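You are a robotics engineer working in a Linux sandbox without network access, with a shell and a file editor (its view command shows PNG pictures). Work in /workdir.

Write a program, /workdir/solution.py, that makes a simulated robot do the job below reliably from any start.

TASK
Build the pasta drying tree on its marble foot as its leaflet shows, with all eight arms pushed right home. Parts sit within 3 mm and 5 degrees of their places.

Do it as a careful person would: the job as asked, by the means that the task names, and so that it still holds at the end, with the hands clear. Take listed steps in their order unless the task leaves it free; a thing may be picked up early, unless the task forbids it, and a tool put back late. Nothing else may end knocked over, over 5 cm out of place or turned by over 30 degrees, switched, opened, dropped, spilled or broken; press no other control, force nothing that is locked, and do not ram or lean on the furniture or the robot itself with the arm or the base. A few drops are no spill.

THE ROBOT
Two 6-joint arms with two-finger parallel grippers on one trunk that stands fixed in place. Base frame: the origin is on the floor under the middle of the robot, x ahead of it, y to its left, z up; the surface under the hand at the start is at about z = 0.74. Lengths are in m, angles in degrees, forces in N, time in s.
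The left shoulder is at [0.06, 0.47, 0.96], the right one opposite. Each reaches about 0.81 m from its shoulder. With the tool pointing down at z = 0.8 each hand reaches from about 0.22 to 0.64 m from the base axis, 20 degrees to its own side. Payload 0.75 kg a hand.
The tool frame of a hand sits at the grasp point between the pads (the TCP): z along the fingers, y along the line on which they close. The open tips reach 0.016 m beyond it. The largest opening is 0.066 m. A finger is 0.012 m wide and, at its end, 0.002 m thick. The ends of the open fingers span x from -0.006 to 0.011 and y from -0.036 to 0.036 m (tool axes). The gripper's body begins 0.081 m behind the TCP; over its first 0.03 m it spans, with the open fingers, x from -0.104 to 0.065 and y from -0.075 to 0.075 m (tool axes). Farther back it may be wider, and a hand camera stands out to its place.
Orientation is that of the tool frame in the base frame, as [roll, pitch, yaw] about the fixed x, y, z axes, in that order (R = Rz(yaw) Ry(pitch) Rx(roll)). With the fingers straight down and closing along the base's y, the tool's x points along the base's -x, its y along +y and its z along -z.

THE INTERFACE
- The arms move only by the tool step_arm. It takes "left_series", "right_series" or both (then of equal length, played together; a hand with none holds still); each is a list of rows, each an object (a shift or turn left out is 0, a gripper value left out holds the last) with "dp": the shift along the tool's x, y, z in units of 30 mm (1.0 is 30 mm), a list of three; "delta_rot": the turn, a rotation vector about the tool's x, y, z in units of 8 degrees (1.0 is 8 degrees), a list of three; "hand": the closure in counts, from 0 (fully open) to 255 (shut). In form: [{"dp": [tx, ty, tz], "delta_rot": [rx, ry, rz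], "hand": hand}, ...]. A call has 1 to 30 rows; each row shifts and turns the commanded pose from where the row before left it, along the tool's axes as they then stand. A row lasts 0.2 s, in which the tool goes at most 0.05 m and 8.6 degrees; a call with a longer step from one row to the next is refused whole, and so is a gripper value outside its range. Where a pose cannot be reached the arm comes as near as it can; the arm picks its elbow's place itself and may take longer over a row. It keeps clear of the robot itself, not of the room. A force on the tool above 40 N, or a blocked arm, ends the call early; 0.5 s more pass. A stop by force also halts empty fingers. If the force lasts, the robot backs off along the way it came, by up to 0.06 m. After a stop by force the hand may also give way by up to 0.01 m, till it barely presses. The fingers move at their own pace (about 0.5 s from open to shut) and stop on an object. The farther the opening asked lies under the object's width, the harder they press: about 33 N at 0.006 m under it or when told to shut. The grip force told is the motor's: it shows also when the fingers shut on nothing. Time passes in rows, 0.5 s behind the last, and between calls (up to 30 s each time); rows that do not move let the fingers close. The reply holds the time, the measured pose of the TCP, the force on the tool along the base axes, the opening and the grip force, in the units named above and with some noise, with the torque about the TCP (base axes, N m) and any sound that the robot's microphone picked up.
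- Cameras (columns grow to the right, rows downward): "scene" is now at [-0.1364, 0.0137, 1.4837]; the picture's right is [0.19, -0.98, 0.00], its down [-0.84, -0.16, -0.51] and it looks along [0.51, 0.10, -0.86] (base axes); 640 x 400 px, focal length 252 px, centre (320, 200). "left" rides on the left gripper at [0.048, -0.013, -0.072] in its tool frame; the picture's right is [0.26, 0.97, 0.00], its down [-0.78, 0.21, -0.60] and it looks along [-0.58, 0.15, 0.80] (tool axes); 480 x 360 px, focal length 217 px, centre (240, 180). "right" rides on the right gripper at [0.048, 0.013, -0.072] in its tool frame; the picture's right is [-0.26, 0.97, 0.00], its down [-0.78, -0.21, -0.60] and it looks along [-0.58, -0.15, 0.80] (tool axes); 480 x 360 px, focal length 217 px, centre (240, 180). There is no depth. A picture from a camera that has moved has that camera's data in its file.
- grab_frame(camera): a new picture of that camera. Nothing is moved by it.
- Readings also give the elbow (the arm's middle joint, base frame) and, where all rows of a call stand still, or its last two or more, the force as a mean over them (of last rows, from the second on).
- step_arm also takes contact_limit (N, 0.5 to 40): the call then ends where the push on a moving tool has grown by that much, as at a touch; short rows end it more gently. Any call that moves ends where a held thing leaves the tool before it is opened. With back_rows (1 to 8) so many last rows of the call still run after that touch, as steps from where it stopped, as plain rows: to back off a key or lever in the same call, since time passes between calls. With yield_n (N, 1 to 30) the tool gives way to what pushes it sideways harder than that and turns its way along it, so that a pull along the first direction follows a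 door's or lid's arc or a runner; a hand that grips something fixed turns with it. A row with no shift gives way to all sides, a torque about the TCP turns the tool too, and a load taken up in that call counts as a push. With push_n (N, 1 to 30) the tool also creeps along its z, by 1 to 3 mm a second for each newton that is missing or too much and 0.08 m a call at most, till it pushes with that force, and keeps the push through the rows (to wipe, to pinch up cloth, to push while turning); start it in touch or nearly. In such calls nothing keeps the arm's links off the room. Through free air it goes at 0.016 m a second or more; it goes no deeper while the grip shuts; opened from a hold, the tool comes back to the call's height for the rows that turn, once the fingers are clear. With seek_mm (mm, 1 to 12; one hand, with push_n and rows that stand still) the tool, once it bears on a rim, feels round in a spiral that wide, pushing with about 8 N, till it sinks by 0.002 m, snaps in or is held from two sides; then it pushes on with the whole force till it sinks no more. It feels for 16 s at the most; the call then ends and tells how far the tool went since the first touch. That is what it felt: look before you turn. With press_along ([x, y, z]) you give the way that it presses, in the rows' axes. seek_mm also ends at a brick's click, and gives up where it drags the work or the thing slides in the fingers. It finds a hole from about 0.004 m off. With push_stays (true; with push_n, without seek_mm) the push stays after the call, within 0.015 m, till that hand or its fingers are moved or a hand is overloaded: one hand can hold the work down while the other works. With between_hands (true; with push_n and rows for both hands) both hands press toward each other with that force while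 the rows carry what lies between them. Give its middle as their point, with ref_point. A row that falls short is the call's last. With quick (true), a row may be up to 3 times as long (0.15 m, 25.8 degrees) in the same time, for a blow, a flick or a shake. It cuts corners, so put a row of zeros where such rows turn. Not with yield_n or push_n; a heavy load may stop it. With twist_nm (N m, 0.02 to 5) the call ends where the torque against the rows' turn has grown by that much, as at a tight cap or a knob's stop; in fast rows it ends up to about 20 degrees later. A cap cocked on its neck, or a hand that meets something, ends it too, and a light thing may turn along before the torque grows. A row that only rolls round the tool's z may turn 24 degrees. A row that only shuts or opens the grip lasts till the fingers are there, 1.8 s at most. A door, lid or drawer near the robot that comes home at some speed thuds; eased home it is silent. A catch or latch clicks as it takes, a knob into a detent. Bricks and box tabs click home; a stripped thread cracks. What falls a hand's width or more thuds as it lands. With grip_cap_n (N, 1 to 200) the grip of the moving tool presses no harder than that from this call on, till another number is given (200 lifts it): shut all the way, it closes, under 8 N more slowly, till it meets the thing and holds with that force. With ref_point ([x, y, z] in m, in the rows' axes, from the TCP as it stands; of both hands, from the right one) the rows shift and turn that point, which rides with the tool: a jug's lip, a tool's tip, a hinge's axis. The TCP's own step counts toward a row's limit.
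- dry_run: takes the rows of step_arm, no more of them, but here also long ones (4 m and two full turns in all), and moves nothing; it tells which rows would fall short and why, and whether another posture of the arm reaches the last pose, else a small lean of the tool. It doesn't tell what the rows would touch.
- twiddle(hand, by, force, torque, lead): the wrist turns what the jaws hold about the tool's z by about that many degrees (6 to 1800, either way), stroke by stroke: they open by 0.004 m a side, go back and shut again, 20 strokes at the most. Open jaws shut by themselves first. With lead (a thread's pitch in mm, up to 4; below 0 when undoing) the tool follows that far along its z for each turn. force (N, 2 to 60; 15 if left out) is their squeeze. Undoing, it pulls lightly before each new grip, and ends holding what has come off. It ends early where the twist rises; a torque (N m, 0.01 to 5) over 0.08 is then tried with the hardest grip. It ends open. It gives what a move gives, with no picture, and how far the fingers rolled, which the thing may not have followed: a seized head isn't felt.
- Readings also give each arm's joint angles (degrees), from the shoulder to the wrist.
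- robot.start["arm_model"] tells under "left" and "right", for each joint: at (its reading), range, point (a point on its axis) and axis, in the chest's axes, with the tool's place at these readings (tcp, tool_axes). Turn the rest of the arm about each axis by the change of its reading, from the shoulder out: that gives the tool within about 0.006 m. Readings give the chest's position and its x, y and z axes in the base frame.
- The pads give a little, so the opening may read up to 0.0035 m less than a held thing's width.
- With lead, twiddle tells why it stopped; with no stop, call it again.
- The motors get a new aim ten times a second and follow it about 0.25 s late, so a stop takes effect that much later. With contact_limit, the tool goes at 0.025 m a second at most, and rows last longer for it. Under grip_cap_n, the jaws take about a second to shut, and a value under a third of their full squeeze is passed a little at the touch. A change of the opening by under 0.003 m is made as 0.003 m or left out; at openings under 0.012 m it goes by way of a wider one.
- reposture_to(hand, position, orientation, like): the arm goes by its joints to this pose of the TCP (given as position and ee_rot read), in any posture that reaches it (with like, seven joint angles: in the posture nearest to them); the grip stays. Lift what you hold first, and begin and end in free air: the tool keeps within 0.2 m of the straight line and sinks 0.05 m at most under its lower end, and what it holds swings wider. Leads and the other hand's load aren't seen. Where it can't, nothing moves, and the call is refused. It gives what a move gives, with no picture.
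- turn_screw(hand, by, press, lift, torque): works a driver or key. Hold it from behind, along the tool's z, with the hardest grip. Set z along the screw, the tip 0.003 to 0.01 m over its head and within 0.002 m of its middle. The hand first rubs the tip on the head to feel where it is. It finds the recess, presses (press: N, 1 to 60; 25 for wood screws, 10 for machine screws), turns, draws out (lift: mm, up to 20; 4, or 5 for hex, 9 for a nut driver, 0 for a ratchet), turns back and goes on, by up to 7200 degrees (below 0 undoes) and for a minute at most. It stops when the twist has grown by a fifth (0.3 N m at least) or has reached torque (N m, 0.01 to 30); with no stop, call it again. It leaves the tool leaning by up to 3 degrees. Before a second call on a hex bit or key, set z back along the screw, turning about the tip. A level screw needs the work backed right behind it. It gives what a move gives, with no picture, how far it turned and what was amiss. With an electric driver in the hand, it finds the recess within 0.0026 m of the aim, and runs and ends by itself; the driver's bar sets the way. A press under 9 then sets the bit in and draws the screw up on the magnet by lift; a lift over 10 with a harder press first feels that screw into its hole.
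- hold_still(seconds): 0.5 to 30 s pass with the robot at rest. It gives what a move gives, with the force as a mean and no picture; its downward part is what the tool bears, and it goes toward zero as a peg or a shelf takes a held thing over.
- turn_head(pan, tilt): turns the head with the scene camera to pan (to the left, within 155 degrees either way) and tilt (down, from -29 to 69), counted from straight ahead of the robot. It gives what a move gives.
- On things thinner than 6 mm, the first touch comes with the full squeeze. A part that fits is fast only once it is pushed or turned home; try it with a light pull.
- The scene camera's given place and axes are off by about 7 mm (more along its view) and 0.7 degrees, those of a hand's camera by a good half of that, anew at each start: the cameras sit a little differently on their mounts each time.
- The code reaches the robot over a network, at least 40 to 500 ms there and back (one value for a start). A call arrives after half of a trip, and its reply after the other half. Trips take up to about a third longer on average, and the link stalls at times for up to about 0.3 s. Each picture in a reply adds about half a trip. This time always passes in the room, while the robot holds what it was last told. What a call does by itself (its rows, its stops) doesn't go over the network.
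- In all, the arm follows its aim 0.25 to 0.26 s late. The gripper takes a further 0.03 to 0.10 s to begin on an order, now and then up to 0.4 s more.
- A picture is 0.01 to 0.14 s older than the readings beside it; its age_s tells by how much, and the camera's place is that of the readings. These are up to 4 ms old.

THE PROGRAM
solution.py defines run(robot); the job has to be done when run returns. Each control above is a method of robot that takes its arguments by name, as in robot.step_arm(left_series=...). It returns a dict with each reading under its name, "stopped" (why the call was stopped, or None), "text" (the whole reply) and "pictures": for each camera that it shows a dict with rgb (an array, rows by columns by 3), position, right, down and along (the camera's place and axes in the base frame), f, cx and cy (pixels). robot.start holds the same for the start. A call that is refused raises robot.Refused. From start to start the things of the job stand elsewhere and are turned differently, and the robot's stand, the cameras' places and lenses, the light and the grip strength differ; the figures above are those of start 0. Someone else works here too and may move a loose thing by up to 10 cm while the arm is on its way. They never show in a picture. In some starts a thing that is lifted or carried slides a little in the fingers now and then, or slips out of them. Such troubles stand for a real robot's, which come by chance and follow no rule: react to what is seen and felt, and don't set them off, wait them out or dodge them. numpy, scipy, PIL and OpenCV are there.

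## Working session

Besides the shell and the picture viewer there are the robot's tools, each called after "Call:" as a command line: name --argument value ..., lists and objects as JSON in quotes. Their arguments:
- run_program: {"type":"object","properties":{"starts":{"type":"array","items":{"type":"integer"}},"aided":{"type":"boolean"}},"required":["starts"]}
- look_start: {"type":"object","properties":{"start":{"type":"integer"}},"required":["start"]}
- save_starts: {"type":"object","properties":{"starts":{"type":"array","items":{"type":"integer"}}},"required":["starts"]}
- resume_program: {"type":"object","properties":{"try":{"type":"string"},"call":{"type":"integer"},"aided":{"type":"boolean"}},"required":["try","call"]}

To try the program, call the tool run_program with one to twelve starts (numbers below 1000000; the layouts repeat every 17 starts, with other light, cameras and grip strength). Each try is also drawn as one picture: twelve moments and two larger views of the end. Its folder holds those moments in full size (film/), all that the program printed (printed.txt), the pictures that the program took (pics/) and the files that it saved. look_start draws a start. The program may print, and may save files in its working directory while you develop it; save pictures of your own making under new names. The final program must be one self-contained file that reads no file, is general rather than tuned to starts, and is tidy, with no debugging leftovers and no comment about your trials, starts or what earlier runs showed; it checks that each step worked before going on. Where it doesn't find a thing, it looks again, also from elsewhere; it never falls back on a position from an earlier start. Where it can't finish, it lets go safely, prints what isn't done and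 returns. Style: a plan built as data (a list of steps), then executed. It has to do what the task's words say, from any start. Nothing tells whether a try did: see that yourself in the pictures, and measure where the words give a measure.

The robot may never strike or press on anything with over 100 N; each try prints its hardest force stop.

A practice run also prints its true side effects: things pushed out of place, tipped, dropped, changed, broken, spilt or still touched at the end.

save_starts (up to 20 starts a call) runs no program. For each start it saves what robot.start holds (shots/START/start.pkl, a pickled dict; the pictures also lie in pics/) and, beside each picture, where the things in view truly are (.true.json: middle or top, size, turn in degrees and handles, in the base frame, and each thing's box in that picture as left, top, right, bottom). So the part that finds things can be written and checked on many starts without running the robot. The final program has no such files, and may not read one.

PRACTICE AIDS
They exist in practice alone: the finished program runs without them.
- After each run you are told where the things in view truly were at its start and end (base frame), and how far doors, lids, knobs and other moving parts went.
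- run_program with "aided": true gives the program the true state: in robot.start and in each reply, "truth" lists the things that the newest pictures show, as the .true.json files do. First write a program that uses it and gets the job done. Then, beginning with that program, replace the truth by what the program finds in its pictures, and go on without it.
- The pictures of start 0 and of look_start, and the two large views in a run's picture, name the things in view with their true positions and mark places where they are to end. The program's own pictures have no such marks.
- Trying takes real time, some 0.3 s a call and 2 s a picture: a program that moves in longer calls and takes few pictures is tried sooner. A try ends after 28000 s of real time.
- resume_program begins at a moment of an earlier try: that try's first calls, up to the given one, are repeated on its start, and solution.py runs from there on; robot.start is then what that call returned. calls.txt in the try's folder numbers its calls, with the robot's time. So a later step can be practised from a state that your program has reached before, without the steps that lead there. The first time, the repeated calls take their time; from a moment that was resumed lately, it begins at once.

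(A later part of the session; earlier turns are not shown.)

```bash
cd /workdir; cat src/45_sight.py src/50_arm.py
```

```text
# ------------------------------------------------------------------- sight

ON_TABLE = spread([5, 5, 0.1], [0.05, 0.05, 6])
TUMBLED = spread([5, 5, 6], [5, 5, 6])


def upright(T):
    """The nearest pose in which a part stands on the table."""
    return frame(about_z(heading(T[:3, 0])), [*T[:2, 3], TABLE])


class Table:
    """The free strip of table top between its front edge and the two leaflet stands."""

    def __init__(self, view):
        grid = self.grid(0.15, 0.95, -0.7, 0.7, 5 * MM)
        mask = view.on_plane(view.colour("table", self.grid(0.3, 0.6, -0.35, 0.4, 0.01).reshape(-1, 3)), grid) > 0.5
        mask = cv2.morphologyEx(mask.astype(np.uint8), cv2.MORPH_OPEN, np.ones((3, 3)))
        _, labels, sizes, _ = cv2.connectedComponentsWithStats(cv2.dilate(mask, np.ones((5, 45))))
        if len(sizes) < 2 or sizes[1:, 4].max() < 4000:
            raise Trouble("the table top is not to be seen")
        mask = (mask > 0) & (labels == 1 + sizes[1:, 4].argmax())
        used = mask.sum(0) > 4
        x, y = np.where(mask, grid[..., 0], np.nan)[:, used], grid[0, used, 1]
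        self.right, self.left, self.middle = y.min(), y.max(), (y.min() + y.max()) / 2
        self.front = np.percentile(np.nanmin(x, axis=0), 30)
        self.backs = [np.percentile(np.nanmax(x, axis=0)[side], 65) for side in (y > self.middle, y <= self.middle)]
        self.rack = None

    @staticmethod
    def grid(x0, x1, y0, y1, step):
        x, y = np.mgrid[x0:x1:step, y0:y1:step]
        return np.dstack([x, y, np.full_like(x, TABLE)])

    def inset(self, points):
        """How far inside the strip these points lie."""
        x, y = points[..., 0], points[..., 1]
        back = np.where(y > self.middle, *self.backs)
        return np.min([x - self.front, back - x, self.left - y, y - self.right], axis=0)

    def spots(self, step, margin):
        points = self.grid(0.17, 0.95, -0.7, 0.7, step).reshape(-1, 3)
        return points[self.inset(points) > margin]

    def on_rack(self, T):
        """Whether an arm at T lies across both rails of the rack."""
        if self.rack is None:
            return True
        local = inverse(self.rack) @ T
        return (abs(local[:2, 3]) < [0.025, 0.14]).all() and abs(local[1, 2]) < 0.12

    def clearance(self, points):
        """Distance to the top and the rack, and to the robot's own platform and the stands.

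        The left stand leans toward the robot, the right one away from it.
        """
        x, y, z = points.T
        over, below = z - (TABLE + 0.27), [z - TABLE]
        if self.rack is not None:
            local = carry(inverse(self.rack), points)
            below += [np.maximum(corners[0] - local, local - corners[-1]).max(1) for corners in RACK_BLOCKS]
        beside = [np.maximum(x - 0.175, z - 0.835),
                  np.max([self.backs[0] - x, over, self.middle - 0.02 - y], axis=0),
                  np.maximum((self.backs[1] - x + 0.55 * (z - TABLE)) * 0.87, over)]
        return np.min(below), np.min(beside)


class Sight:
    """Finds parts in pictures and keeps the belief in line with them."""

    def __init__(self):
        self.belief = Belief()
        self.room = Node(self.belief)
        self.parts = {name: Part(self.belief, name, name) for name in KINDS if name != "arm"}
        self.parts.update({f"arm {n}": Part(self.belief, f"arm {n}", "arm") for n in range(1, 9)})
        self.table = None
        self.random = np.random.default_rng(0)

    def known(self, but=()):
        return [part for part in self.parts.values() if part.parent is not None and part not in but]

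    def loose(self):
        return [part for part in self.known() if part.parent is self.room]

    def blockers(self, view, part):
        """The other parts that may hide some of this one."""
        back = inverse(view.camera.world())
        ray = unit(carry(back, part.at)) if part.parent else None
        others = [(other.shape, back @ other.world()) for other in self.known([part])]
        return [(shape, T) for shape, T in others if ray is None or np.linalg.norm(np.cross(ray, T[:3, 3])) < 0.25]

    def expectation(self, view, part):
        """The part's pose in the camera's frame, its doubt, and the map from the axes of the part's parent."""
        T, G = self.belief.relative(part, view.camera)
        axes = (inverse(view.camera.world()) @ part.parent.world())[:3, :3]
        return T, G @ self.belief.P @ G.T + spread(0.3, 0.2), np.kron(np.eye(2), axes)

    def best_fit(self, view, part, expected, doubt, poses=None):
        """The best fit within doubt of the expected pose, or near the given poses."""
        others = self.blockers(view, part)
        span = 3 * view.f * np.sqrt(doubt[0, 0] + doubt[1, 1]) / max(expected[2, 3], 0.05)
        starts = [expected]
        if poses is not None:
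            starts += view.search(part.shape, poses, 10, others)[:4]
        elif span > 7:
            draws = self.random.multivariate_normal(np.zeros(6), doubt, 24)
            starts += view.search(part.shape, starts + [nudge(expected, x) for x in draws], min(span, 30), others)[:2]
        return max((view.fit(part.shape, T, expected, doubt, others) for T in starts),
                   key=lambda fit: fit.merit, default=Fit(expected))

    def absorb(self, view, part, fit):
        """Learns from a fit, allowing for edges that all lie a little off."""
        ray, distance = unit(fit.T[:3, 3]), np.linalg.norm(fit.T[:3, 3])
        floor = spread(0.15 * distance / view.f / MM, 0.2)
        floor[:3, :3] += np.outer(ray, ray) * (0.15 * distance ** 2 / view.f / max(part.shape.radius, 0.015)) ** 2
        damp = np.linalg.inv(np.eye(6) + fit.information @ floor)
        self.belief.learn(part, view.camera, fit.T, damp @ fit.information, damp @ fit.pull)
        if part.parent is self.room:
            part.T = shift(UP * max(0, TABLE - carry(part.T, part.skin)[:, 2].min())) @ part.T

    @staticmethod
    def plausible(T, expected, doubt):
        miss = gap(T, expected)
        return miss @ np.linalg.solve(doubt, miss) < 25

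    def track(self, view, part, slack=None, poses=None):
        """Measures a part about where it is believed to be, or within its slack. Returns whether it is there."""
        slack = part.slack if slack is None else slack
        expected, doubt, axes = self.expectation(view, part)
        fit = self.best_fit(view, part, expected, doubt)
        fits = view.bears_out(fit) and self.plausible(fit.T, expected, doubt)
        if poses or fit.count >= 16 and (not fits or fit.share < 0.8):
            doubt = doubt + axes @ slack @ axes.T
            wider = self.best_fit(view, part, expected, doubt, poses)
            better = wider.share > fit.share and wider.merit > 1.1 * fit.merit + 4
            if ((better if fits else wider.merit > (view.chance - 0.37) * fit.count + 4)
                    and view.bears_out(wider, 0.08) and self.plausible(wider.T, expected, doubt)):
                part.blur(slack)
                fit, fits = wider, True
        if fits:
            self.absorb(view, part, fit)
        return fits

    def shown(self, view, part):
        """The share of the part's edges that the picture should show."""
        T = inverse(view.camera.world()) @ part.world()
        return len(view.edges(part.shape, T, self.blockers(view, part))[0]) / len(part.shape.outline(inverse(T)[:3, 3])[0])

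    def in_plain_view(self, view, part, within):
        return np.linalg.norm(part.at - view.camera.at) < within and self.shown(view, part) > 0.7

    def vanished(self, view, part):
        """Whether a loose part's place is in plain view and shows nothing of its colour."""
        if not self.in_plain_view(view, part, 0.3):
            return False
        body = view.cover(part.hulls(inverse(view.camera.world()))) & view.free
        return view.colour(part.kind.colour, self.table.spots(0.01, 0.01))[body].mean() < 0.1

    def reconsider(self, view, part):
        """Tries the poses in which a loose part looks much the same. Returns by how much it was turned."""
        T, doubt, axes = self.expectation(view, part)
        doubt, others = doubt + axes @ part.axial(1, 3) @ axes.T, self.blockers(view, part)
        starts = [T, *(T @ like for like in part.kind.likenesses)]
        now, *fits = [view.fit(part.shape, start, start, doubt, others, (3, 2, 2)) for start in starts]
        best = max(fits, key=lambda fit: fit.merit, default=now)
        if best.merit <= now.merit + (0.04 if part.is_arm else 0.015) * now.count:
            return 0
        change = inverse(T) @ best.T
        turn = heading(change[:3, 0]) * (not part.is_arm)
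        part.T = part.T @ frame(about_z(turn), UP * change[2, 3] * part.is_arm)
        part.blur(part.axial(2 * part.is_arm, 3))
        self.track(view, part)
        return abs(turn)

    def resting(self, part, tumbled):
        """The poses in which the part can rest at the origin: as it was laid out, or on anything after a fall."""
        if not tumbled:
            return [frame(about_z(yaw), UP * RACK_HEIGHT) @ LYING for yaw in range(0, 180, 3)] if part.is_arm else [np.eye(4)]
        corners, poses = np.vstack(part.shape.hulls), []
        for tilt, lift in product(part.kind.rests, (0, 0.024)):
            faces = (0, 45) if 0 < tilt < 180 and part.kind.first_hole is not None else (0,)
            period = 90 if tilt % 180 == 0 else 180 if part.is_arm and tilt == 90 else 360
            for face, yaw in product(faces, np.arange(0, period, min(10, 0.5 / part.shape.height))):
                R = about_z(yaw) @ about_y(tilt) @ about_z(face)
                poses.append(frame(R, UP * (lift - (corners @ R[2]).min())))
        return poses

    def candidates(self, view, part, tumbled=False, count=3):
        """The likeliest sites of a part by its colour, away from the other known parts; for each, its poses there."""
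        spots, paint = self.table.spots(4 * MM, part.shape.radius - 0.04), self.paint(view, part)
        if view.camera.parent is not self.room:
            spots = spots[np.linalg.norm(spots - view.camera.at, axis=1) < 0.44]
        inner, shell = part.shape.filling(-3 * MM), part.shape.filling(8 * MM)
        paint, back, found = np.nan_to_num(paint) * view.free, inverse(view.camera.world()), []
        rests = self.resting(part, tumbled)

        def painted(points):
            return view.sample(paint, view.pixels(carry(back, points)))

        for n, rest in enumerate(rests):
            middle = carry(rest, inner.mean(0))
            near = spots[painted(spots + middle + rest[:3, 2] * 0.008) > 0.3]
            inside, around = (painted(near[:, None] + carry(rest, points)).mean(1) for points in (inner, shell))
            found.append(np.c_[inside - 0.7 * around, np.full(len(near), n), near, view.pixels(carry(back, near + middle))])
        found = np.vstack(found)
        found = found[np.argsort(-found[:, 0])[:(found[:, 0] > 0.25).sum()]]
        while count and len(found):
            best = shift(found[0, 2:5]) @ rests[int(found[0, 1])]
            here = view.sample(view.cover([carry(back @ best, part.shape.filling(0.012))]), found[:, 5:]) > 0
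            here[0] = True
            site, found, count = found[here], found[~here], count - 1
            site = site[np.sort(np.unique(site[:, 1], return_index=True)[1])]
            yield [shift(row[2:5]) @ rests[int(row[1])] for row in site[:300]]

    def contrast(self, view, part, T):
        """How much more the part's colour shows inside its outline than around it."""
        hulls = [carry(T, hull) for hull in part.shape.hulls]
        paint, body = self.paint(view, part), view.cover(hulls)
        valid = view.free & ~np.isnan(paint)
        inside = ~(cv2.dilate((~body).astype(np.uint8), np.ones((3, 3))) > 0) & valid
        inside &= (view.rgb[..., 1] < 245) | (paint > 0.5)  # glare hides the colour
        around = view.cover(hulls, 5) & ~view.cover(hulls, 2) & valid
        return paint[inside].mean() - paint[around].mean() if inside.any() and around.any() else 0

    def convincing(self, view, part, fit):
        """Whether a fit shows the whole part from near, on the table, and standing out by its colour."""
        whole, wooden = len(part.shape.outline(inverse(fit.T)[:3, 3])[0]), part.kind.colour == "wood"
        return (fit.share >= (0.58 if part.is_arm else 0.65) and fit.count >= (0.75 if wooden else 0.65) * whole
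                and np.linalg.norm(fit.T[:3, 3]) < 0.42 and self.table.inset((view.camera.world() @ fit.T)[:3, 3]) > -0.03
                and self.contrast(view, part, fit.T) > (0.7 if wooden else 0.5))

    def paint(self, view, part):
        """How much each pixel has the part's colour; NaN on the other known parts that might be taken for it."""
        back = inverse(view.camera.world())
        hulls = [hull for other in self.known([part]) if other.kind.colour != "white" for hull in other.hulls(back)]
        return np.where(view.cover(hulls, 1), np.nan, view.colour(part.kind.colour, self.table.spots(0.01, 0.01)))

    def likeliest(self, view, part, poses):
        """Which of these poses a fallen part has: the pose, refined, and how far it may yet be off."""
        camera, others = view.camera.world(), self.blockers(view, part)
        axes = np.kron(np.eye(2), camera[:3, :3])
        doubt = axes.T @ spread([15, 15, 8], [7, 7, 15]) @ axes
        fits = [view.fit(part.shape, T, T, doubt, others)
                for T in view.search(part.shape, inverse(camera) @ poses, 8, others)[:12]]
        fits = [fit for fit in fits if carry(camera @ fit.T, part.skin)[:, 2].min() > TABLE - 9 * MM]
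        T = camera @ max(fits, key=lambda fit: fit.merit).T if fits else poses[0]
        if slope_of(T) < 10 and T[2, 3] < TABLE + 0.012:
            return upright(T), ON_TABLE
        return T, TUMBLED

    def identify(self, view, part, T, slack):
        """Looks for the part's edges at a candidate pose; if they are there, that is where it now is."""
        before = part.parent, part.T, part.slack, self.belief.P.copy()
        was = self.expectation(view, part)[:2] if part.parent is self.room else None
        part.put(self.room, T, slack + spread([15, 15, 0], [0, 0, 40]), slack)
        expected, doubt, _ = self.expectation(view, part)
        yaws = range(-45, 45, 6) if abs(T[2, 2]) > 0.99 else (-6, -3, 0, 3, 6)
        back = inverse(view.camera.world())
        fit = self.best_fit(view, part, expected, doubt, [back @ nudge(T, np.r_[0, 0, 0, UP * a * DEG]) for a in yaws])
        seen = self.convincing(view, part, fit) and self.plausible(fit.T, expected, doubt)
        if seen and was and T[2, 2] > 0.99:
            same = [fit.T @ frame(about_z(a)) for a in range(0, 360, 90)]
            same = [T for T in same if self.plausible(T, *was)]
            if same:
                part.parent, part.T, part.slack, self.belief.P = before
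                fit = fit._replace(T=same[0])
        if seen:
            self.absorb(view, part, fit)
            self.reconsider(view, part)
        else:
            part.parent, part.T, part.slack, self.belief.P = before
        return seen

    def find(self, view, part, tumbled=False):
        return any(self.identify(view, part, *(self.likeliest(view, part, poses) if tumbled else (poses[0], ON_TABLE)))
                   for poses in self.candidates(view, part, tumbled))

    def find_arms(self, view):
        """Adds the loose arms that the picture shows, on the rack or off it, to the known ones."""
        lost = [part for part in self.parts.values() if part.is_arm and part.parent is None]
        for T, *_ in list(self.candidates(view, lost[0], False, len(lost) + 2)) if lost else ():
            if lost and self.table.on_rack(T) and self.identify(view, lost[0], T, ON_TABLE):
                lost.pop(0)
        if lost and self.table.rack is not None:
            self.find(view, lost[0], tumbled=True)


# -------------------------------------------------------------------- arms

class Arm:
    """One arm. Poses are true ones: the known errors of its readings and its friction are made up for.

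    Where a method takes tip, it is that frame, given in the tool's, which goes to the pose T.
    """

    WOBBLE = spread(0.5, 0.3)

    def __init__(self, cell, side):
        self.cell, self.robot, self.side = cell, cell.robot, side
        self.sign = 1 if side == "left" else -1
        self.shoulder = shift(0.06, 0.47 * self.sign, 0.96)
        self.parked = pointing([0.25, 0.5 * self.sign, 1.1], 0, 0)
        belief = cell.belief
        self.linkage = Linkage(belief, Node(belief, cell.room, self.shoulder, spread(8, 0.15)))
        self.tool = Node(belief, self.linkage, doubt=self.WOBBLE)
        right, down = [0.256 * self.sign, 0.9667, 0], [-0.7756, 0.2055 * self.sign, -0.5968]
        mount = frame(spin(spin_of(np.c_[right, down, np.cross(right, down)])), [0.048, -0.013 * self.sign, -0.0725])
        self.camera = Camera(belief, self.tool, mount, spread(3.5, 0.3))
        self.aim = self.read = self.angles = self.width = None
        self.load = self.gripped = None  # what it holds, and at which width
        self.way, self.trim = np.zeros(6), np.zeros((2, 6))

    def take(self, reply):
        """Takes in the readings of a reply."""
        roll, pitch, yaw = reply[self.side + "_ee_rot"]
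        read = frame(about_z(yaw) @ about_y(pitch) @ about_x(roll), reply[self.side + "_position"])
        if self.read is not None:
            moved = gap(read, self.read)
            keep = np.exp(-np.linalg.norm(moved[:3]) / 0.5 - np.linalg.norm(moved[3:]) / 2)
            P, states = self.cell.belief.P, self.tool.states
            P[states] *= keep
            P[:, states] *= keep
            self.tool.blur(self.WOBBLE * (1 - keep ** 2))
            self.linkage.blur(np.eye(6) * (0.1 * DEG) ** 2 * (1 - keep ** 2))
            self.tool.T = nudge(np.eye(4), keep * gap(self.tool.T, np.eye(4)))
        self.read, self.width, self.angles = read, reply[self.side + "_grip_width"], reply[self.side + "_joint angles"]
        self.linkage.read = Linkage.solve(inverse(self.shoulder) @ read)

    @property
    def pose(self):
        return self.tool.world()

    def bearing(self, point):
        return heading(point - self.shoulder[:3, 3])

    def distance(self, points):
        return np.linalg.norm((points - self.shoulder[:3, 3])[..., :2], axis=-1)

    def joints_for(self, T):
        """The readings at which the tool truly is at T; None if it can't get there."""
        q = Linkage.solve(inverse(self.linkage.parent.world()) @ T @ inverse(self.tool.T))
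        if q is None:
            return None
        q = q - self.linkage.errors
        return q if ((q > Linkage.LOW) & (q < Linkage.HIGH)).all() else None

    def strain(self, T):
        """How awkward a pose is: 0 well inside the joints' ranges, infinite out of reach."""
        q = self.joints_for(T)
        if q is None:
            return np.inf
        beyond = np.array([(65 - q[2]) / 14, (q[2] - 145) / 7, (abs(q[3]) - 90) / 30, (30 - q[4]) / 7,
                           (q[4] - 105) / 5, (abs(q[5]) - 135) / 12]).clip(0)
        return beyond @ beyond + (abs(q[3]) + abs(q[5])) / 250 if beyond.max() < 2.5 else np.inf

    def lag(self, q, way):
        """How far each joint rests from its command, under gravity, after moving this way."""
        load = np.sin(q[1] * DEG + 0.2) + 0.6 * np.sin((q[1] + q[2]) * DEG)
        lean = Linkage.links(q)[2][:3, 2] @ level(q[0])
        sag = np.array([0, 0.05 + 1.05 * load + 0.2 * lean, 0.45, -0.4 * np.sin(q[3] * DEG), 0.15 * lean, 0])
        friction = np.array([0.11, 0.5 + 0.5 * load, 0.32, 0.15, 0.2, 0.2])
        return sag - way * friction + (self.trim[0] * (1 + way) + self.trim[1] * (1 - way)) / 2

    def command(self, q, way=np.zeros(6)):
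        """The pose to command for these readings; with no way given, the joints neither push nor creep."""
        return self.shoulder @ Linkage.links(q - self.lag(q, way))[2]

    def commands(self, path):
        """The commands that lead the joints through a list of readings."""
        aims, last, self.way = [], self.linkage.read, np.zeros(6)
        for q in path:
            moves = abs(q - last) > 0.03
            self.way, last = np.where(moves, np.sign(q - last), self.way), np.where(moves, q, last)
            aims.append(self.command(q, self.way))
        return aims

    def send(self, aims):
        """Commands these poses, a row each."""
        rows = []
        for aim in aims:
            step = gap(aim, self.aim)
            count = int(max(np.linalg.norm(step[:3]) / 0.045, np.linalg.norm(step[3:]) / (8 * DEG))) + 1
            for _ in range(count):
                axes = self.aim[:3, :3].T
                self.aim = nudge(self.aim, step / count)
                rows.append({"dp": (axes @ step[:3] / count / 0.03).tolist(),
                             "delta_rot": (axes @ step[3:] / count / (8 * DEG)).tolist()})
        for k in range(0, len(rows), 30):
            self.play(rows[k:k + 30])

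    def play(self, rows):
        reply = self.cell.take(self.robot.step_arm(**{self.side + "_series": rows}))
        stopped = reply["stopped"] or "commanded pose is now" in reply["text"]
        if stopped:
            self.reset(self.command(self.linkage.read))
        self.cell.feel()
        if stopped:
            raise Trouble(f"the {self.side} arm was stopped")

    def reset(self, T):
        """Commands a pose outright, so that the commanded pose is known again."""
        R = T[:3, :3]
        angles = [heading([R[2, 2], R[2, 1]]), -np.arcsin(R[2, 0]) / DEG, heading(R[:, 0])]
        try:
            reply = self.robot.reposture_to(hand=self.side, position=T[:3, 3].tolist(), orientation=angles,
                                            like=self.angles)
        except self.robot.Refused:
            self.aim = self.read
        else:
            self.cell.take(reply)
            self.aim = self.read if reply["stopped"] else T

    def line(self, start, T, pace, tip):
        """Joint readings along the straight way from start to T, pace apart."""
        step = gap(T, start)
        count = int(max(np.linalg.norm(step[:3]), np.linalg.norm(step[3:]) * 0.2) / pace) + 1
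        path = [self.joints_for(nudge(start, step * (k + 1) / count) @ inverse(tip)) for k in range(count)]
        if any(q is None for q in path):
            raise Trouble(f"the {self.side} arm can't reach a pose")
        return path

    def follow(self, path):
        aims = self.commands(path)
        self.send(aims + [aims[-1]] * 2 + [self.command(path[-1])])

    def glide(self, T, pace=0.012, tip=np.eye(4)):
        self.follow(self.line(self.pose @ tip, T, pace, tip))

    def push(self, poses, tip):
        """Moves the command on through these poses, wherever the tip is held up, and keeps the force."""
        aims = self.commands([q for a, b in zip(poses, poses[1:]) for q in self.line(a, b, 2.5 * MM, tip)])
        self.send(aims + [aims[-1]])

    def relax(self):
        self.send([self.command(self.linkage.read)])

    def miss(self, T, tip=np.eye(4)):
        step = gap(T, self.pose @ tip)
        return max(np.linalg.norm(step[:3]), np.linalg.norm(step[3:]) * 0.08)

    def settle(self, T, tip=np.eye(4), within=1.2 * MM):
        """Homes in on T through free air, learning the joints' friction on the way."""
        for _ in range(4):
            if self.miss(T, tip) < within:
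                return
            path = self.line(self.pose @ tip, T, 0.01, tip)
            self.follow(path)
            off = (self.linkage.read - path[-1]) * abs(self.way)
            self.trim[(self.way < 0).astype(int), np.arange(6)] += np.clip(0.35 * off, -0.2, 0.2)

    def grip(self, width):
        if abs(width - self.width) > 3 * MM:
            self.play([{"hand": int(np.clip(255 * (1 - width / 0.066), 0, 255))}, {}])
```

```bash
cd /workdir; cat src/55_space.py src/60_cell.py
```

```text
# -------------------------------------------------------------- free space

class Space:
    """The room that an arm has between the other things.

    With width given, it is judged for the hand alone at that opening; else as it is, with its load, which may
    have slid down by sag.
    """

    def __init__(self, cell, arm, width=None, without=(), extra=(), sag=0.0):
        self.arm, self.table = arm, cell.table
        load = [part for part in cell.known() if part.rides_on(arm.tool)]
        hulls = hand_hulls(width or arm.width)
        hulls += [np.vstack([hull, hull - sag * arm.pose[2, :3]])
                  for part in load for hull in part.hulls(inverse(arm.pose)) if width is None]
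        self.planes, self.skin = [ConvexHull(hull).equations for hull in hulls], skin(hulls, 0.01)
        self.skin = np.vstack([self.skin, *hulls[:2]])
        other = cell.other(arm)
        forearm = np.linspace(*self.forearm(other, other.linkage.read)[:2], 10)
        self.points = np.vstack([carry(other.pose, skin(hand_hulls(other.width), 0.02)), *extra,
                                 *(forearm + corner for corner in cuboid(*[(-25, 25)] * 3)),
                                 *(carry(part.world(), part.skin) for part in cell.known([*load, *without]))])

    @staticmethod
    def forearm(arm, q):
        """The elbow, the wrist and the tool's pose at these readings."""
        _, points, T = Linkage.links(q + arm.linkage.errors)
        base = arm.linkage.parent.world()
        return *carry(base, points[2:4]), base @ T @ arm.tool.T

    def room(self, q):
        """The least distance to anything. That to the table top and the rack counts threefold: it is known best."""
        if q is None:
            return -np.inf
        elbow, wrist, T = self.forearm(self.arm, q)
        below, beside = self.table.clearance(carry(T, self.skin))
        forearm = min(from_segment(self.points, elbow, wrist).min(), *self.table.clearance(np.linspace(elbow, wrist, 6)))
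        local = carry(inverse(T), self.points)
        local = local[((local > self.skin.min(0) - 0.04) & (local < self.skin.max(0) + 0.04)).all(1)]
        near = [(local @ planes[:, :3].T + planes[:, 3]).max(1).min(initial=0.04) for planes in self.planes]
        return min(3 * below, beside, forearm - 0.045, *near)

    def access(self, T):
        """The least room on the hand's straight way in to T, and above it."""
        poses = [shift(UP * LIFT) @ T, *(T @ shift(0, 0, -back) for back in (0, 0.025, 0.05, APPROACH))]
        return min(self.room(self.arm.joints_for(pose)) for pose in poses)

    def passage(self, a, b):
        """Readings on the way from a to b, the joints moving evenly."""
        distance = np.linalg.norm(self.forearm(self.arm, a)[2][:3, 3] - self.forearm(self.arm, b)[2][:3, 3])
        return np.linspace(a, b, int(max(abs(b - a).max() / 5, distance / 0.03)) + 2)[1:]

    def route(self, T, margin):
        """Readings that lead to T with room to spare, by way of other poses where need be; None if none do."""
        arm = self.arm
        poses = [T, arm.parked]
        for end in (arm.pose, T):
            axes = about_z(arm.bearing(end[:3, 3]))
            poses += [end @ shift(0, 0, -out) for out in (0.05, 0.12)]
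            poses += [shift(axes @ way) @ end for way in
                      ((0, 0, 0.04), (0, 0, 0.1), (0, 0, 0.2), (-0.1, 0, 0.02), (-0.08, 0, 0.15), (-0.15, 0, 0.28),
                       (-0.04, 0.08, 0.03), (-0.04, -0.08, 0.03), (-0.18, 0, 0.05), (-0.2, 0, 0.2))]
        nodes = [arm.linkage.read, *map(arm.joints_for, poses)]
        if nodes[1] is None:
            return None
        ends = [(arm.pose[:3, 3], self.room(nodes[0])), (T[:3, 3], self.room(nodes[1]))]

        def clear(q):
            at = self.forearm(arm, q)[2][:3, 3]
            wanted = (min(room - 3 * MM, room / 2) + 10 * margin * np.linalg.norm(at - end) for end, room in ends)
            return self.room(q) > min(margin, *wanted)

        nodes = np.array(nodes[:2] + [q for q in nodes[2:] if q is not None and clear(q)])
        lengths = np.linalg.norm((nodes[:, None] - nodes) * [1, 1, 1, 0.4, 0.5, 0.3], axis=2) + 5
        checked = set()
        while True:
            cost, before = dijkstra(lengths, indices=1, return_predecessors=True)
            if np.isinf(cost[0]):
                return None
            legs = [(0, before[0])]
            while legs[-1][1] != 1:
                legs.append((legs[-1][1], before[legs[-1][1]]))
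            for a, b in legs:
                if (a, b) not in checked and not all(map(clear, self.passage(nodes[a], nodes[b]))):
                    lengths[a, b] = lengths[b, a] = np.inf
                    break
                checked.add((a, b))
            else:
                return [q for a, b in legs for q in (*self.passage(nodes[a], nodes[b]), nodes[b])]


# --------------------------------------------------------------- work cell

MISSES = 4  # after so many tries at its fit, a part is put down and gripped anew


class Cell(Sight):
    """Moves the hands through free air, and looks with them and the head."""

    def __init__(self, robot):
        super().__init__()
        self.robot, self.foot = robot, self.parts["foot"]
        self.left, self.right = self.arms = Arm(self, "left"), Arm(self, "right")
        self.head = Camera(self.belief)
        self.take(robot.start)

    def other(self, arm):
        return self.right if arm is self.left else self.left

    def take(self, reply):
        for arm in self.arms:
            arm.take(reply)
        return reply

    def feel(self):
        """Checks that the hands still have what they gripped. A part may swing square, or be caught by its tenon."""
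        for arm in self.arms:
            part = arm.load
            if part is None or abs(arm.width - arm.gripped) < 4 * MM:
                continue
            if part.host is None and abs(arm.width - part.width) < 4 * MM:
                arm.gripped = arm.width
            elif part.host is None and 0.012 < arm.width < 0.02 < arm.gripped:
                part.T = part.T @ shift(0, 0, part.kind.grip[0] * MM - part.shape.height - TENON)
                part.misses, arm.gripped = MISSES, arm.width
            else:
                arm.load = None
                (part.reseat if part.host else part.lose)()
                arm.grip(part.opening)
            raise Trouble(f"the {part.name} slipped in the {arm.side} hand")

    def travel(self, arm, T):
        if arm.miss(T) < 0.01:
            return
        for sag, margin in ((0.025, 0.02), (0, 0.02), (0, 0.006))[arm.load is None:]:
            path = Space(self, arm, sag=sag).route(T, margin)
            if path:
                break
        else:
            raise Trouble(f"the {arm.side} arm finds no clear way")
        arm.follow(path)
        if arm.miss(T) > 0.03:
            arm.reset(arm.command(arm.linkage.read))
            raise Trouble(f"the {arm.side} arm was held up on its way")

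    def park(self, arm):
        if not (arm.load and arm.load.host):
            self.travel(arm, arm.parked)

    def picture(self, arm):
        """A picture from this hand, with both hands' fingers masked."""
        view = View(self.robot.grab_frame(camera=arm.side)["pictures"][arm.side], arm.camera)
        for each in self.arms:
            T = inverse(arm.camera.world()) @ each.pose
            view.free &= ~view.cover([carry(T, side) for hull in FINGER_HULLS
                                      for side in both_fingers(hull, each.width)], 2)
        return view

    def overview(self):
        """A picture from the head, with the arms out of its way."""
        if self.head.parent is None:
            self.robot.turn_head(pan=0, tilt=50)
        for arm in self.arms if self.table else ():
            self.park(arm)
        picture = self.robot.grab_frame(camera="scene")["pictures"]["scene"]
        if self.head.parent is None:
            axes = spin(spin_of(np.c_[picture["right"], picture["down"], picture["along"]]))
            self.head.place(self.room, frame(axes, picture["position"]), spread(10, 0.8))
        return View(picture, self.head)

    def calibrate(self, arm):
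        """Finds how the hand's camera sits, from the open fingers in its picture."""
        view = self.picture(arm)
        view.free[:] = True
        T, G = self.belief.relative(arm.tool, arm.camera)
        points, _, normals = view.edges(finger_shape(arm.width, FINGER_EDGES[:3]), T)
        light = view.rgb.max(2)
        dark = cv2.GaussianBlur((light < 0.6 * np.percentile(light, 75)).astype(np.float32), (0, 0), 1.5)
        shifts = np.mgrid[-12:13, -12:13, -12:13].reshape(3, -1).T * MM
        pixels = view.pixels(points[::2] + shifts[:, None])
        contrast = abs(view.sample(dark, pixels + 2.5 * normals[::2]) - view.sample(dark, pixels - 2.5 * normals[::2]))
        start = shift(shifts[contrast.mean(1).argmax()]) @ T
        fit = view.fit(finger_shape(arm.width), start, T, G @ self.belief.P @ G.T + spread(0.1, 0.01))
        if fit.share > 0.7:
            self.belief.learn(arm.tool, arm.camera, fit.T, fit.information, fit.pull)
        return fit.share > 0.7

    def handiest(self, point):
        return min(self.arms, key=lambda arm: arm.distance(point) + (arm.load is not None))

    def peer(self, arm, point, side=0, height=0.19):
        """A picture of a point from the hand, at this height over it and turned to this side where it can be."""
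        options = []
        for rise, turn, tilt in product((0, 0.1, 0.2), (0, -30, 30, -60, 60), (0, 15, -15, 30, 45)):
            T = pointing([0, 0, 0], arm.bearing(point) + side + turn, tilt)
            eye, ray = carry(T, arm.camera.T[:3, 3]), T[:3, :3] @ about_y(-15)[:, 2]
            distance = (height + rise + eye[2]) / -ray[2]
            T[:3, 3] = point - distance * ray - eye
            options.append((arm.strain(T) + 25 * distance + abs(turn) / 20, T))
        space = Space(self, arm)
        for cost, T in sorted(options, key=lambda option: option[0]):
            if cost < np.inf and space.room(arm.joints_for(T)) > 0.025:
                self.travel(arm, T)
                return self.picture(arm)
        return None

    def scan(self, view):
        """Brings the loose parts in a picture up to date, and looks for the lost ones."""
        for part in self.loose():
            if part.parent is not None and self.shown(view, part) > 0.5:
                part.absences = 0 if self.track(view, part) else part.absences + self.in_plain_view(view, part, 0.42)
                if part.absences > 1 or part.absences and self.vanished(view, part):
                    self.mislay(part)
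        for part in self.parts.values():
            if part.parent is None and not part.is_arm:
                self.find(view, part, part.may_have_fallen)
        self.find_arms(view)

    def whereabouts(self, part, overview):
        """Where to look for a lost part: where it last was, where the head sees its colour, and then everywhere."""
        if part.at.any():
            yield np.r_[part.at[:2], TABLE]
        for T, *_ in list(self.candidates(overview or self.overview(), part, part.may_have_fallen)):
            yield np.r_[carry(T, part.skin.mean(0))[:2], TABLE]
        for y in np.linspace(self.table.left - 0.12, self.table.right + 0.12, 5):
            for x in (self.table.front + 0.07, min(self.table.backs) - 0.1):
                yield np.array([x, y, TABLE])

    def seek(self, part, overview=None):
        """Looks round the table until a lost part is found; of the arms, any one will do."""
        lost = len(self.known())
        for k, point in enumerate(self.whereabouts(part, overview)):
            arm = self.handiest(point)
            self.park(self.other(arm))
            view = self.peer(arm, point, (0, 25, -25)[k % 3])
            if view:
                self.scan(view)
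            if part.parent is not None or part.is_arm and len(self.known()) > lost:
                return
        raise Trouble(f"the {part.name} is not to be found")

    def mislay(self, part):
        """Gives up the place of a part and of what is on it; the loose arms go together."""
        for each in self.known():
            if part in (each, *each.below()) or part.is_arm and each.is_arm and each.parent is part.parent is self.room:
                if each is not part:
                    each.lose()
        part.lose()
        for arm in self.arms:
            if arm.load and arm.load.parent is None:
                arm.load = None

    def confirm(self, arm, part, view=None):
        """Measures a part from where the hand is, and raises if it or its neighbours aren't as they were taken to be."""
        view = view or self.picture(arm)
        if not self.track(view, part):
            self.doubt(arm, part, view)
        if part.host:
            self.track(view, part.host)
        elif self.reconsider(view, part) > 15:
            raise Trouble(f"the {part.name} is turned another way")
        for other in self.loose():
            if other is not part and not other.is_arm and self.vanished(view, other):
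                self.mislay(other)
                self.scan(view)
                raise Trouble(f"the {other.name} is no longer where it was")

    def inspect(self, part, side):
        """Measures a loose part from near, with the hand that is best placed for it."""
        arm = self.handiest(part.at)
        self.park(self.other(arm))
        view = self.peer(arm, part.at, side, 0.14)
        if view and self.shown(view, part) > 0.5:
            self.confirm(arm, part, view)

    def doubt(self, arm, part, view):
        """Deals with a part that was not seen in its place: a loose one is looked for, a fitted one looked at again."""
        for side in (35, -35) if part.host else ():
            view = self.peer(arm, part.at, side, 0.1) or view
            if self.track(view, part):
                break
        else:
            self.mislay(part)
            self.scan(view)
        raise Trouble(f"the {part.name} was not seen where it should be")
```

```bash
cd /workdir; cat src/70_hands.py src/80_plan.py
```

```text
# ---------------------------------------------------------------- handling

Choice = namedtuple("Choice", "cost twin grasp skew destination")


def swivel(T, degrees):
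    """A tool pose turned about the vertical through its pads."""
    return nudge(T @ PAD, np.r_[0, 0, 0, UP * degrees * DEG]) @ inverse(PAD)


class Handler(Cell):
    """Picks parts up, puts them down and fits them."""

    def choose(self, arm, part, destinations, extra=(), skews=(0,)):
        """The best grasp that has room both where the part is and at one of the destinations; None if none has.

        A skew grasp, with the fingers not square to the part, is only good for moving it aside.
        """
        space = Space(self, arm, part.opening, [] if any(skews) else [part], extra)
        best, starts = Choice(np.inf, None, None, 0, None), []
        for (roll, twin), (drawback, grasp), skew in product(part.twins(), part.grasps(), skews):
            T = swivel(part.world() @ twin @ grasp, skew)
            rear = carry(inverse(grasp @ arm.camera.T), UP * HALF_ARM)
            blind = 4 * ramp(abs(rear[1] / rear[2]), 0.65, 0.85) * part.is_arm  # its rear end tells how far it slides
            starts.append(Choice(roll + drawback + blind + abs(skew) / 4 + arm.strain(T), twin, grasp, skew, T))
        for cost, twin, grasp, skew, T in sorted(starts, key=lambda choice: choice.cost):
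            if cost >= best.cost:
                break
            cost += self.squeeze(space, T)
            held = inverse(part.world() @ twin) @ T
            ends = [(cost + arm.strain(there @ held), there) for there in destinations if cost < best.cost]
            for total, there in sorted(ends, key=lambda end: end[0])[:6]:
                if total < best.cost:
                    total += self.squeeze(space, there @ held)
                    best = min(best, Choice(total, twin, grasp, skew, there), key=lambda choice: choice.cost)
        return best if best.cost < np.inf else None

    @staticmethod
    def squeeze(space, T):
        """The drawback of how little room the hand has at T."""
        room = space.access(T)
        return 5 * ramp(room, 0.014, 0) if room > 2 * MM else np.inf

    def grasp(self, arm, part, grasp, skew=0, looks=(APPROACH, 0.04)):
        """Shuts the fingers on a part, looking at it from these distances on the way in."""
        def goal(back):
            return swivel(part.world() @ grasp, skew) @ shift(0, 0, -back)

        self.park(self.other(arm))
        arm.grip(part.opening)
        self.travel(arm, goal(looks[0]))
        for back in (*looks[1:], 0.027):
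            self.confirm(arm, part)
            arm.settle(goal(back), within=1.2 * MM if back < 0.03 else 4 * MM)
        on_bare_top = part.is_arm and part.at[2] < TABLE + 0.011
        arm.glide(shift(UP * -2.5 * MM * on_bare_top) @ goal(0), 0.007)
        arm.grip(0)
        excess = (arm.width - part.width) / MM
        if not -5 < excess < 3.5 + abs(skew) / 2:
            arm.grip(part.opening)
            arm.glide(arm.pose @ shift(0, 0, -APPROACH))
            raise Trouble(f"the {arm.side} hand missed the {part.name}")
        square = excess < 3.5
        if square and skew:
            part.T = goal(0) @ inverse(grasp)
        part.hand_over(arm.tool)
        part.blur(part.in_pads([1, 2, 1], [3, 1.5, 3]))
        if square:
            between_pads = np.diag(np.array([0, 2.5 / MM, 0, 1 / DEG, 0, 1 / DEG]) ** 2)
            self.belief.learn(part, arm.tool, inverse(grasp), between_pads)
        arm.load, arm.gripped, part.slack = part, arm.width, spread(0, 0)

    def pick(self, arm, part, choice):
        part.T = part.T @ choice.twin
        self.grasp(arm, part, choice.grasp, choice.skew)
        part.origin = part.world()
        arm.glide(shift(UP * LIFT) @ arm.pose, 0.007)

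    def check_load(self, arm, view):
        """Measures how the held part now lies in the fingers, in which it may have slid and swung."""
        part = arm.load
        if not part.is_arm:
            part.blur(part.in_pads([0.3, 0.1, 0.3], [0.1, 0.4, 0.1]))
        for sinking in ((0,), (-8, 8, 16)):
            poses = [inverse(arm.camera.T) @ PAD @ frame(about_y(swing), (0, 0, sunk * MM)) @ inverse(PAD) @ part.T
                     @ shift(0, 0, slide * MM)
                     for sunk, swing, slide in product(sinking, range(-25, 26, 5), range(-44, 21, 4))]
            if self.track(view, part, part.in_pads([12, 0.5, 12], [1, 10, 1]), poses):
                return True
        return False

    def let_go(self, arm):
        """Opens the fingers, leaving the part where it is, and draws the hand back."""
        part = arm.load
        arm.relax()
        arm.load, clear = None, arm.pose @ shift(0, 0, -0.055)
        if part.host:
            clear = shift(part.world()[:3, 2] * 0.035 * part.is_arm) @ clear
            part.reseat()
        else:
            part.hand_over(self.room)
            if slope_of(part.T) < 12:
                part.T, part.slack = upright(part.T), ON_TABLE
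                part.blur(ON_TABLE / 9)
            else:
                part.slack = TUMBLED
                part.blur(TUMBLED / 4)
        arm.grip(part.opening)
        arm.glide(clear, 0.01)

    def set_down(self, arm, T):
        """Puts the held part on the table at T."""
        part = arm.load
        self.travel(arm, shift(UP * 0.035) @ T @ inverse(part.T))
        self.check_load(arm, self.picture(arm))
        arm.settle(shift(UP * 0.008) @ T, part.T, 2 * MM)
        arm.push([part.world(), shift(UP * -3 * MM) @ T], part.T)
        self.let_go(arm)
        self.confirm(arm, part)

    def take_aim(self, arm, host):
        """Measures the held part and the tree in one picture."""
        view = self.picture(arm)
        if not self.check_load(arm, view):
            arm.load.misses += 1
            raise Trouble(f"the {arm.load.name} is not to be seen in the {arm.side} hand")
        for part in host.below():
            self.track(view, part, None if part is self.foot else spread(0, 0))
        if not self.track(view, host) and host is not self.other(arm).load:
            arm.load.misses += 2
            self.doubt(arm, host, view)

    def show_tip(self, arm, hub, goal):
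        """Holds the tip of an arm over the hub, where the other hand's camera can measure it.

        Level with the hole, the fingers hide most of it from both cameras.
        """
        part, holder = arm.load, self.other(arm)
        backdrop = self.picture(holder)
        self.check_load(holder, backdrop)
        hub.rejoin()
        self.take_aim(arm, hub)
        part.blur(part.in_pads([0.7, 0.1, 0.7], [0.1, 0.7, 0.1]))
        for out in (-6 * MM, -24 * MM):
            arm.settle(goal(out, 0.034), part.tip, 3 * MM)
            T = inverse(holder.camera.world()) @ part.world()
            poses = [T @ shift(0, 0, slide * MM) for slide in range(-15, 36, 5)]
            if self.track(self.picture(holder).against(backdrop), part, part.axial(12, 0), poses):
                break
        arm.glide(goal(0.012, 0.025), tip=part.tip)

    def enter(self, arm, host, seat):
        """Lines the held part up with a seat of host, by sight, and brings it home there."""
        part = arm.load

        def goal(out, above=0.0):
            return shift(UP * above) @ host.world() @ seat @ shift(0, 0, part.depth + out) @ part.end

        self.travel(arm, goal(0.03, 0.075 * part.is_arm) @ inverse(part.tip))
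        if part.is_arm:
            self.show_tip(arm, host, goal)
        else:
            self.take_aim(arm, host)
        for _ in range(3):
            arm.settle(goal(8 * MM), part.tip, 2 * MM)
            self.take_aim(arm, host)
            if arm.miss(goal(8 * MM), part.tip) < 3.5 * MM:
                break
        aside = shift(level(137 * part.misses) * min(part.misses, 3) * 0.8 * MM)
        arm.settle(goal(3.5 * MM) @ aside, part.tip, MM)
        part.host, part.seat = host, seat
        self.press(arm, aside)

    def drive(self, arm, aside, lead):
        """Pushes the held part along its fit in stages, stirring it where it sticks, until it is felt to stop.

        The arm is soft, so it presses the harder the greater the lead of its command.
        """
        part = arm.load
        seat, goal = part.host.world() @ part.seat, part.world() @ part.end

        def out():
            return part.offset()[2, 3]

        for aim in (part.depth - 6 * MM, part.depth - 12 * MM, -4 * MM, -8 * MM, -12 * MM):
            if aim < out() - 2 * MM:
                start, goal = goal, seat @ shift(0, 0, aim) @ part.end @ aside
                arm.push([start, goal], part.tip)
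                if out() > aim + 3 * MM and abs(out()) > 1.5 * MM:
                    yielded = (inverse(goal) @ part.world() @ part.end)[:2, 3].clip(-1.5 * MM, 1.5 * MM)
                    middle = goal @ shift(*-yielded, MM)
                    arm.push([goal, *(middle @ shift(level(45 * k) * (1 + k / 8) * MM) for k in range(17)), goal], part.tip)
                if out() > aim + lead:
                    return

    def press(self, arm, aside=np.eye(4)):
        """Brings the held part home by feel and sees that it is there; else draws it out again."""
        part = arm.load
        for lead, within in ((3 * MM, 2.5 * MM), (8 * MM, 5 * MM)):
            self.drive(arm, aside, lead)
            part.blur(part.axial(1, 0) + part.in_pads([0.3, 0.1, 0.3], [0.1, 0.4, 0.1]))
            if part.offset()[2, 3] > part.depth - 2.5 * MM:
                break
            view = self.picture(arm)
            self.check_load(arm, view)
            self.track(view, part.host)
            T = part.offset()
            if slope_of(T) > 7 or np.linalg.norm((T @ part.end)[:2, 3]) > (8 if part.is_arm else 5) * MM:
                break
            if -5 * MM < T[2, 3] < within:
                return
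        back = part.depth + 8 * MM - part.offset()[2, 3]
        part.host, part.misses = None, part.misses + 1
        arm.relax()
        arm.glide(part.world() @ shift(0, 0, back), 0.004, part.T)
        raise Trouble(f"the {part.name} does not go into its fit")

    def proud(self, arm, part):
        """How far a fitted part is seen to stand out of its seat."""
        part.blur(part.in_seat([0.2, 0.2, 3], 0.3))
        view = self.picture(arm)
        self.track(view, part.host)
        if not self.track(view, part):
            self.doubt(arm, part, view)
        return part.offset()[2, 3]


# -------------------------------------------------------------------- plan

Step = namedtuple("Step", "words action arguments")


def tier(hub):
    return [*(Step(f"push arm {n} of 4 home in the {hub}", Builder.fit_arm, (hub, n)) for n in range(1, 5)),
            Step(f"square up the tree under the {hub}", Builder.square_up, (hub,))]


PLAN = [
    Step("find the parts", Builder.survey, ()),
    Step("make room for the tree", Builder.make_room, ()),
    Step("bring the foot within reach", Builder.bring_foot, ()),
    Step("put the column on the foot", Builder.stack, ("column", "foot")),
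    Step("put the dark hub on the column", Builder.stack, ("dark hub", "column")),
    *tier("dark hub"),
    Step("put the spacer on the dark hub", Builder.stack, ("spacer", "dark hub")),
    Step("put the teal hub on the spacer", Builder.stack, ("teal hub", "spacer")),
    *tier("teal hub"),
    Step("put the finial on the teal hub", Builder.stack, ("finial", "teal hub")),
]
TRIES = 10


def holds(builder, step):
    """Whether what a finished step achieved is still so."""
    if step.action is Builder.bring_foot:
        in_place = np.linalg.norm(builder.foot.at - builder.workplace) < 0.04
        return builder.foot.parent is not None and (in_place or builder.parts["column"].home)
    if step.action is Builder.stack:
        return builder.parts[step.arguments[0]].home
    if step.action is Builder.fit_arm:
        return sum(part.home for part in builder.fitted_arms(builder.parts[step.arguments[0]])) >= step.arguments[1]
    return True


def run(robot):
    builder, finished, failures = Builder(robot), set(), Counter()
    while True:
        open_steps = [step for step in PLAN if step not in finished or not holds(builder, step)]
        if not open_steps or failures[open_steps[0]] >= TRIES:
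            break
        step = open_steps[0]
        try:
            step.action(builder, *step.arguments)
            finished.add(step)
            print("done:", step.words)
        except Exception as trouble:  # whatever stops a step, the hands must not be left holding something
            failures[step] += 1
            print(f"trouble ({step.words}): {trouble}")
    builder.withdraw()
    for step in open_steps:
        print("not done:", step.words)
```

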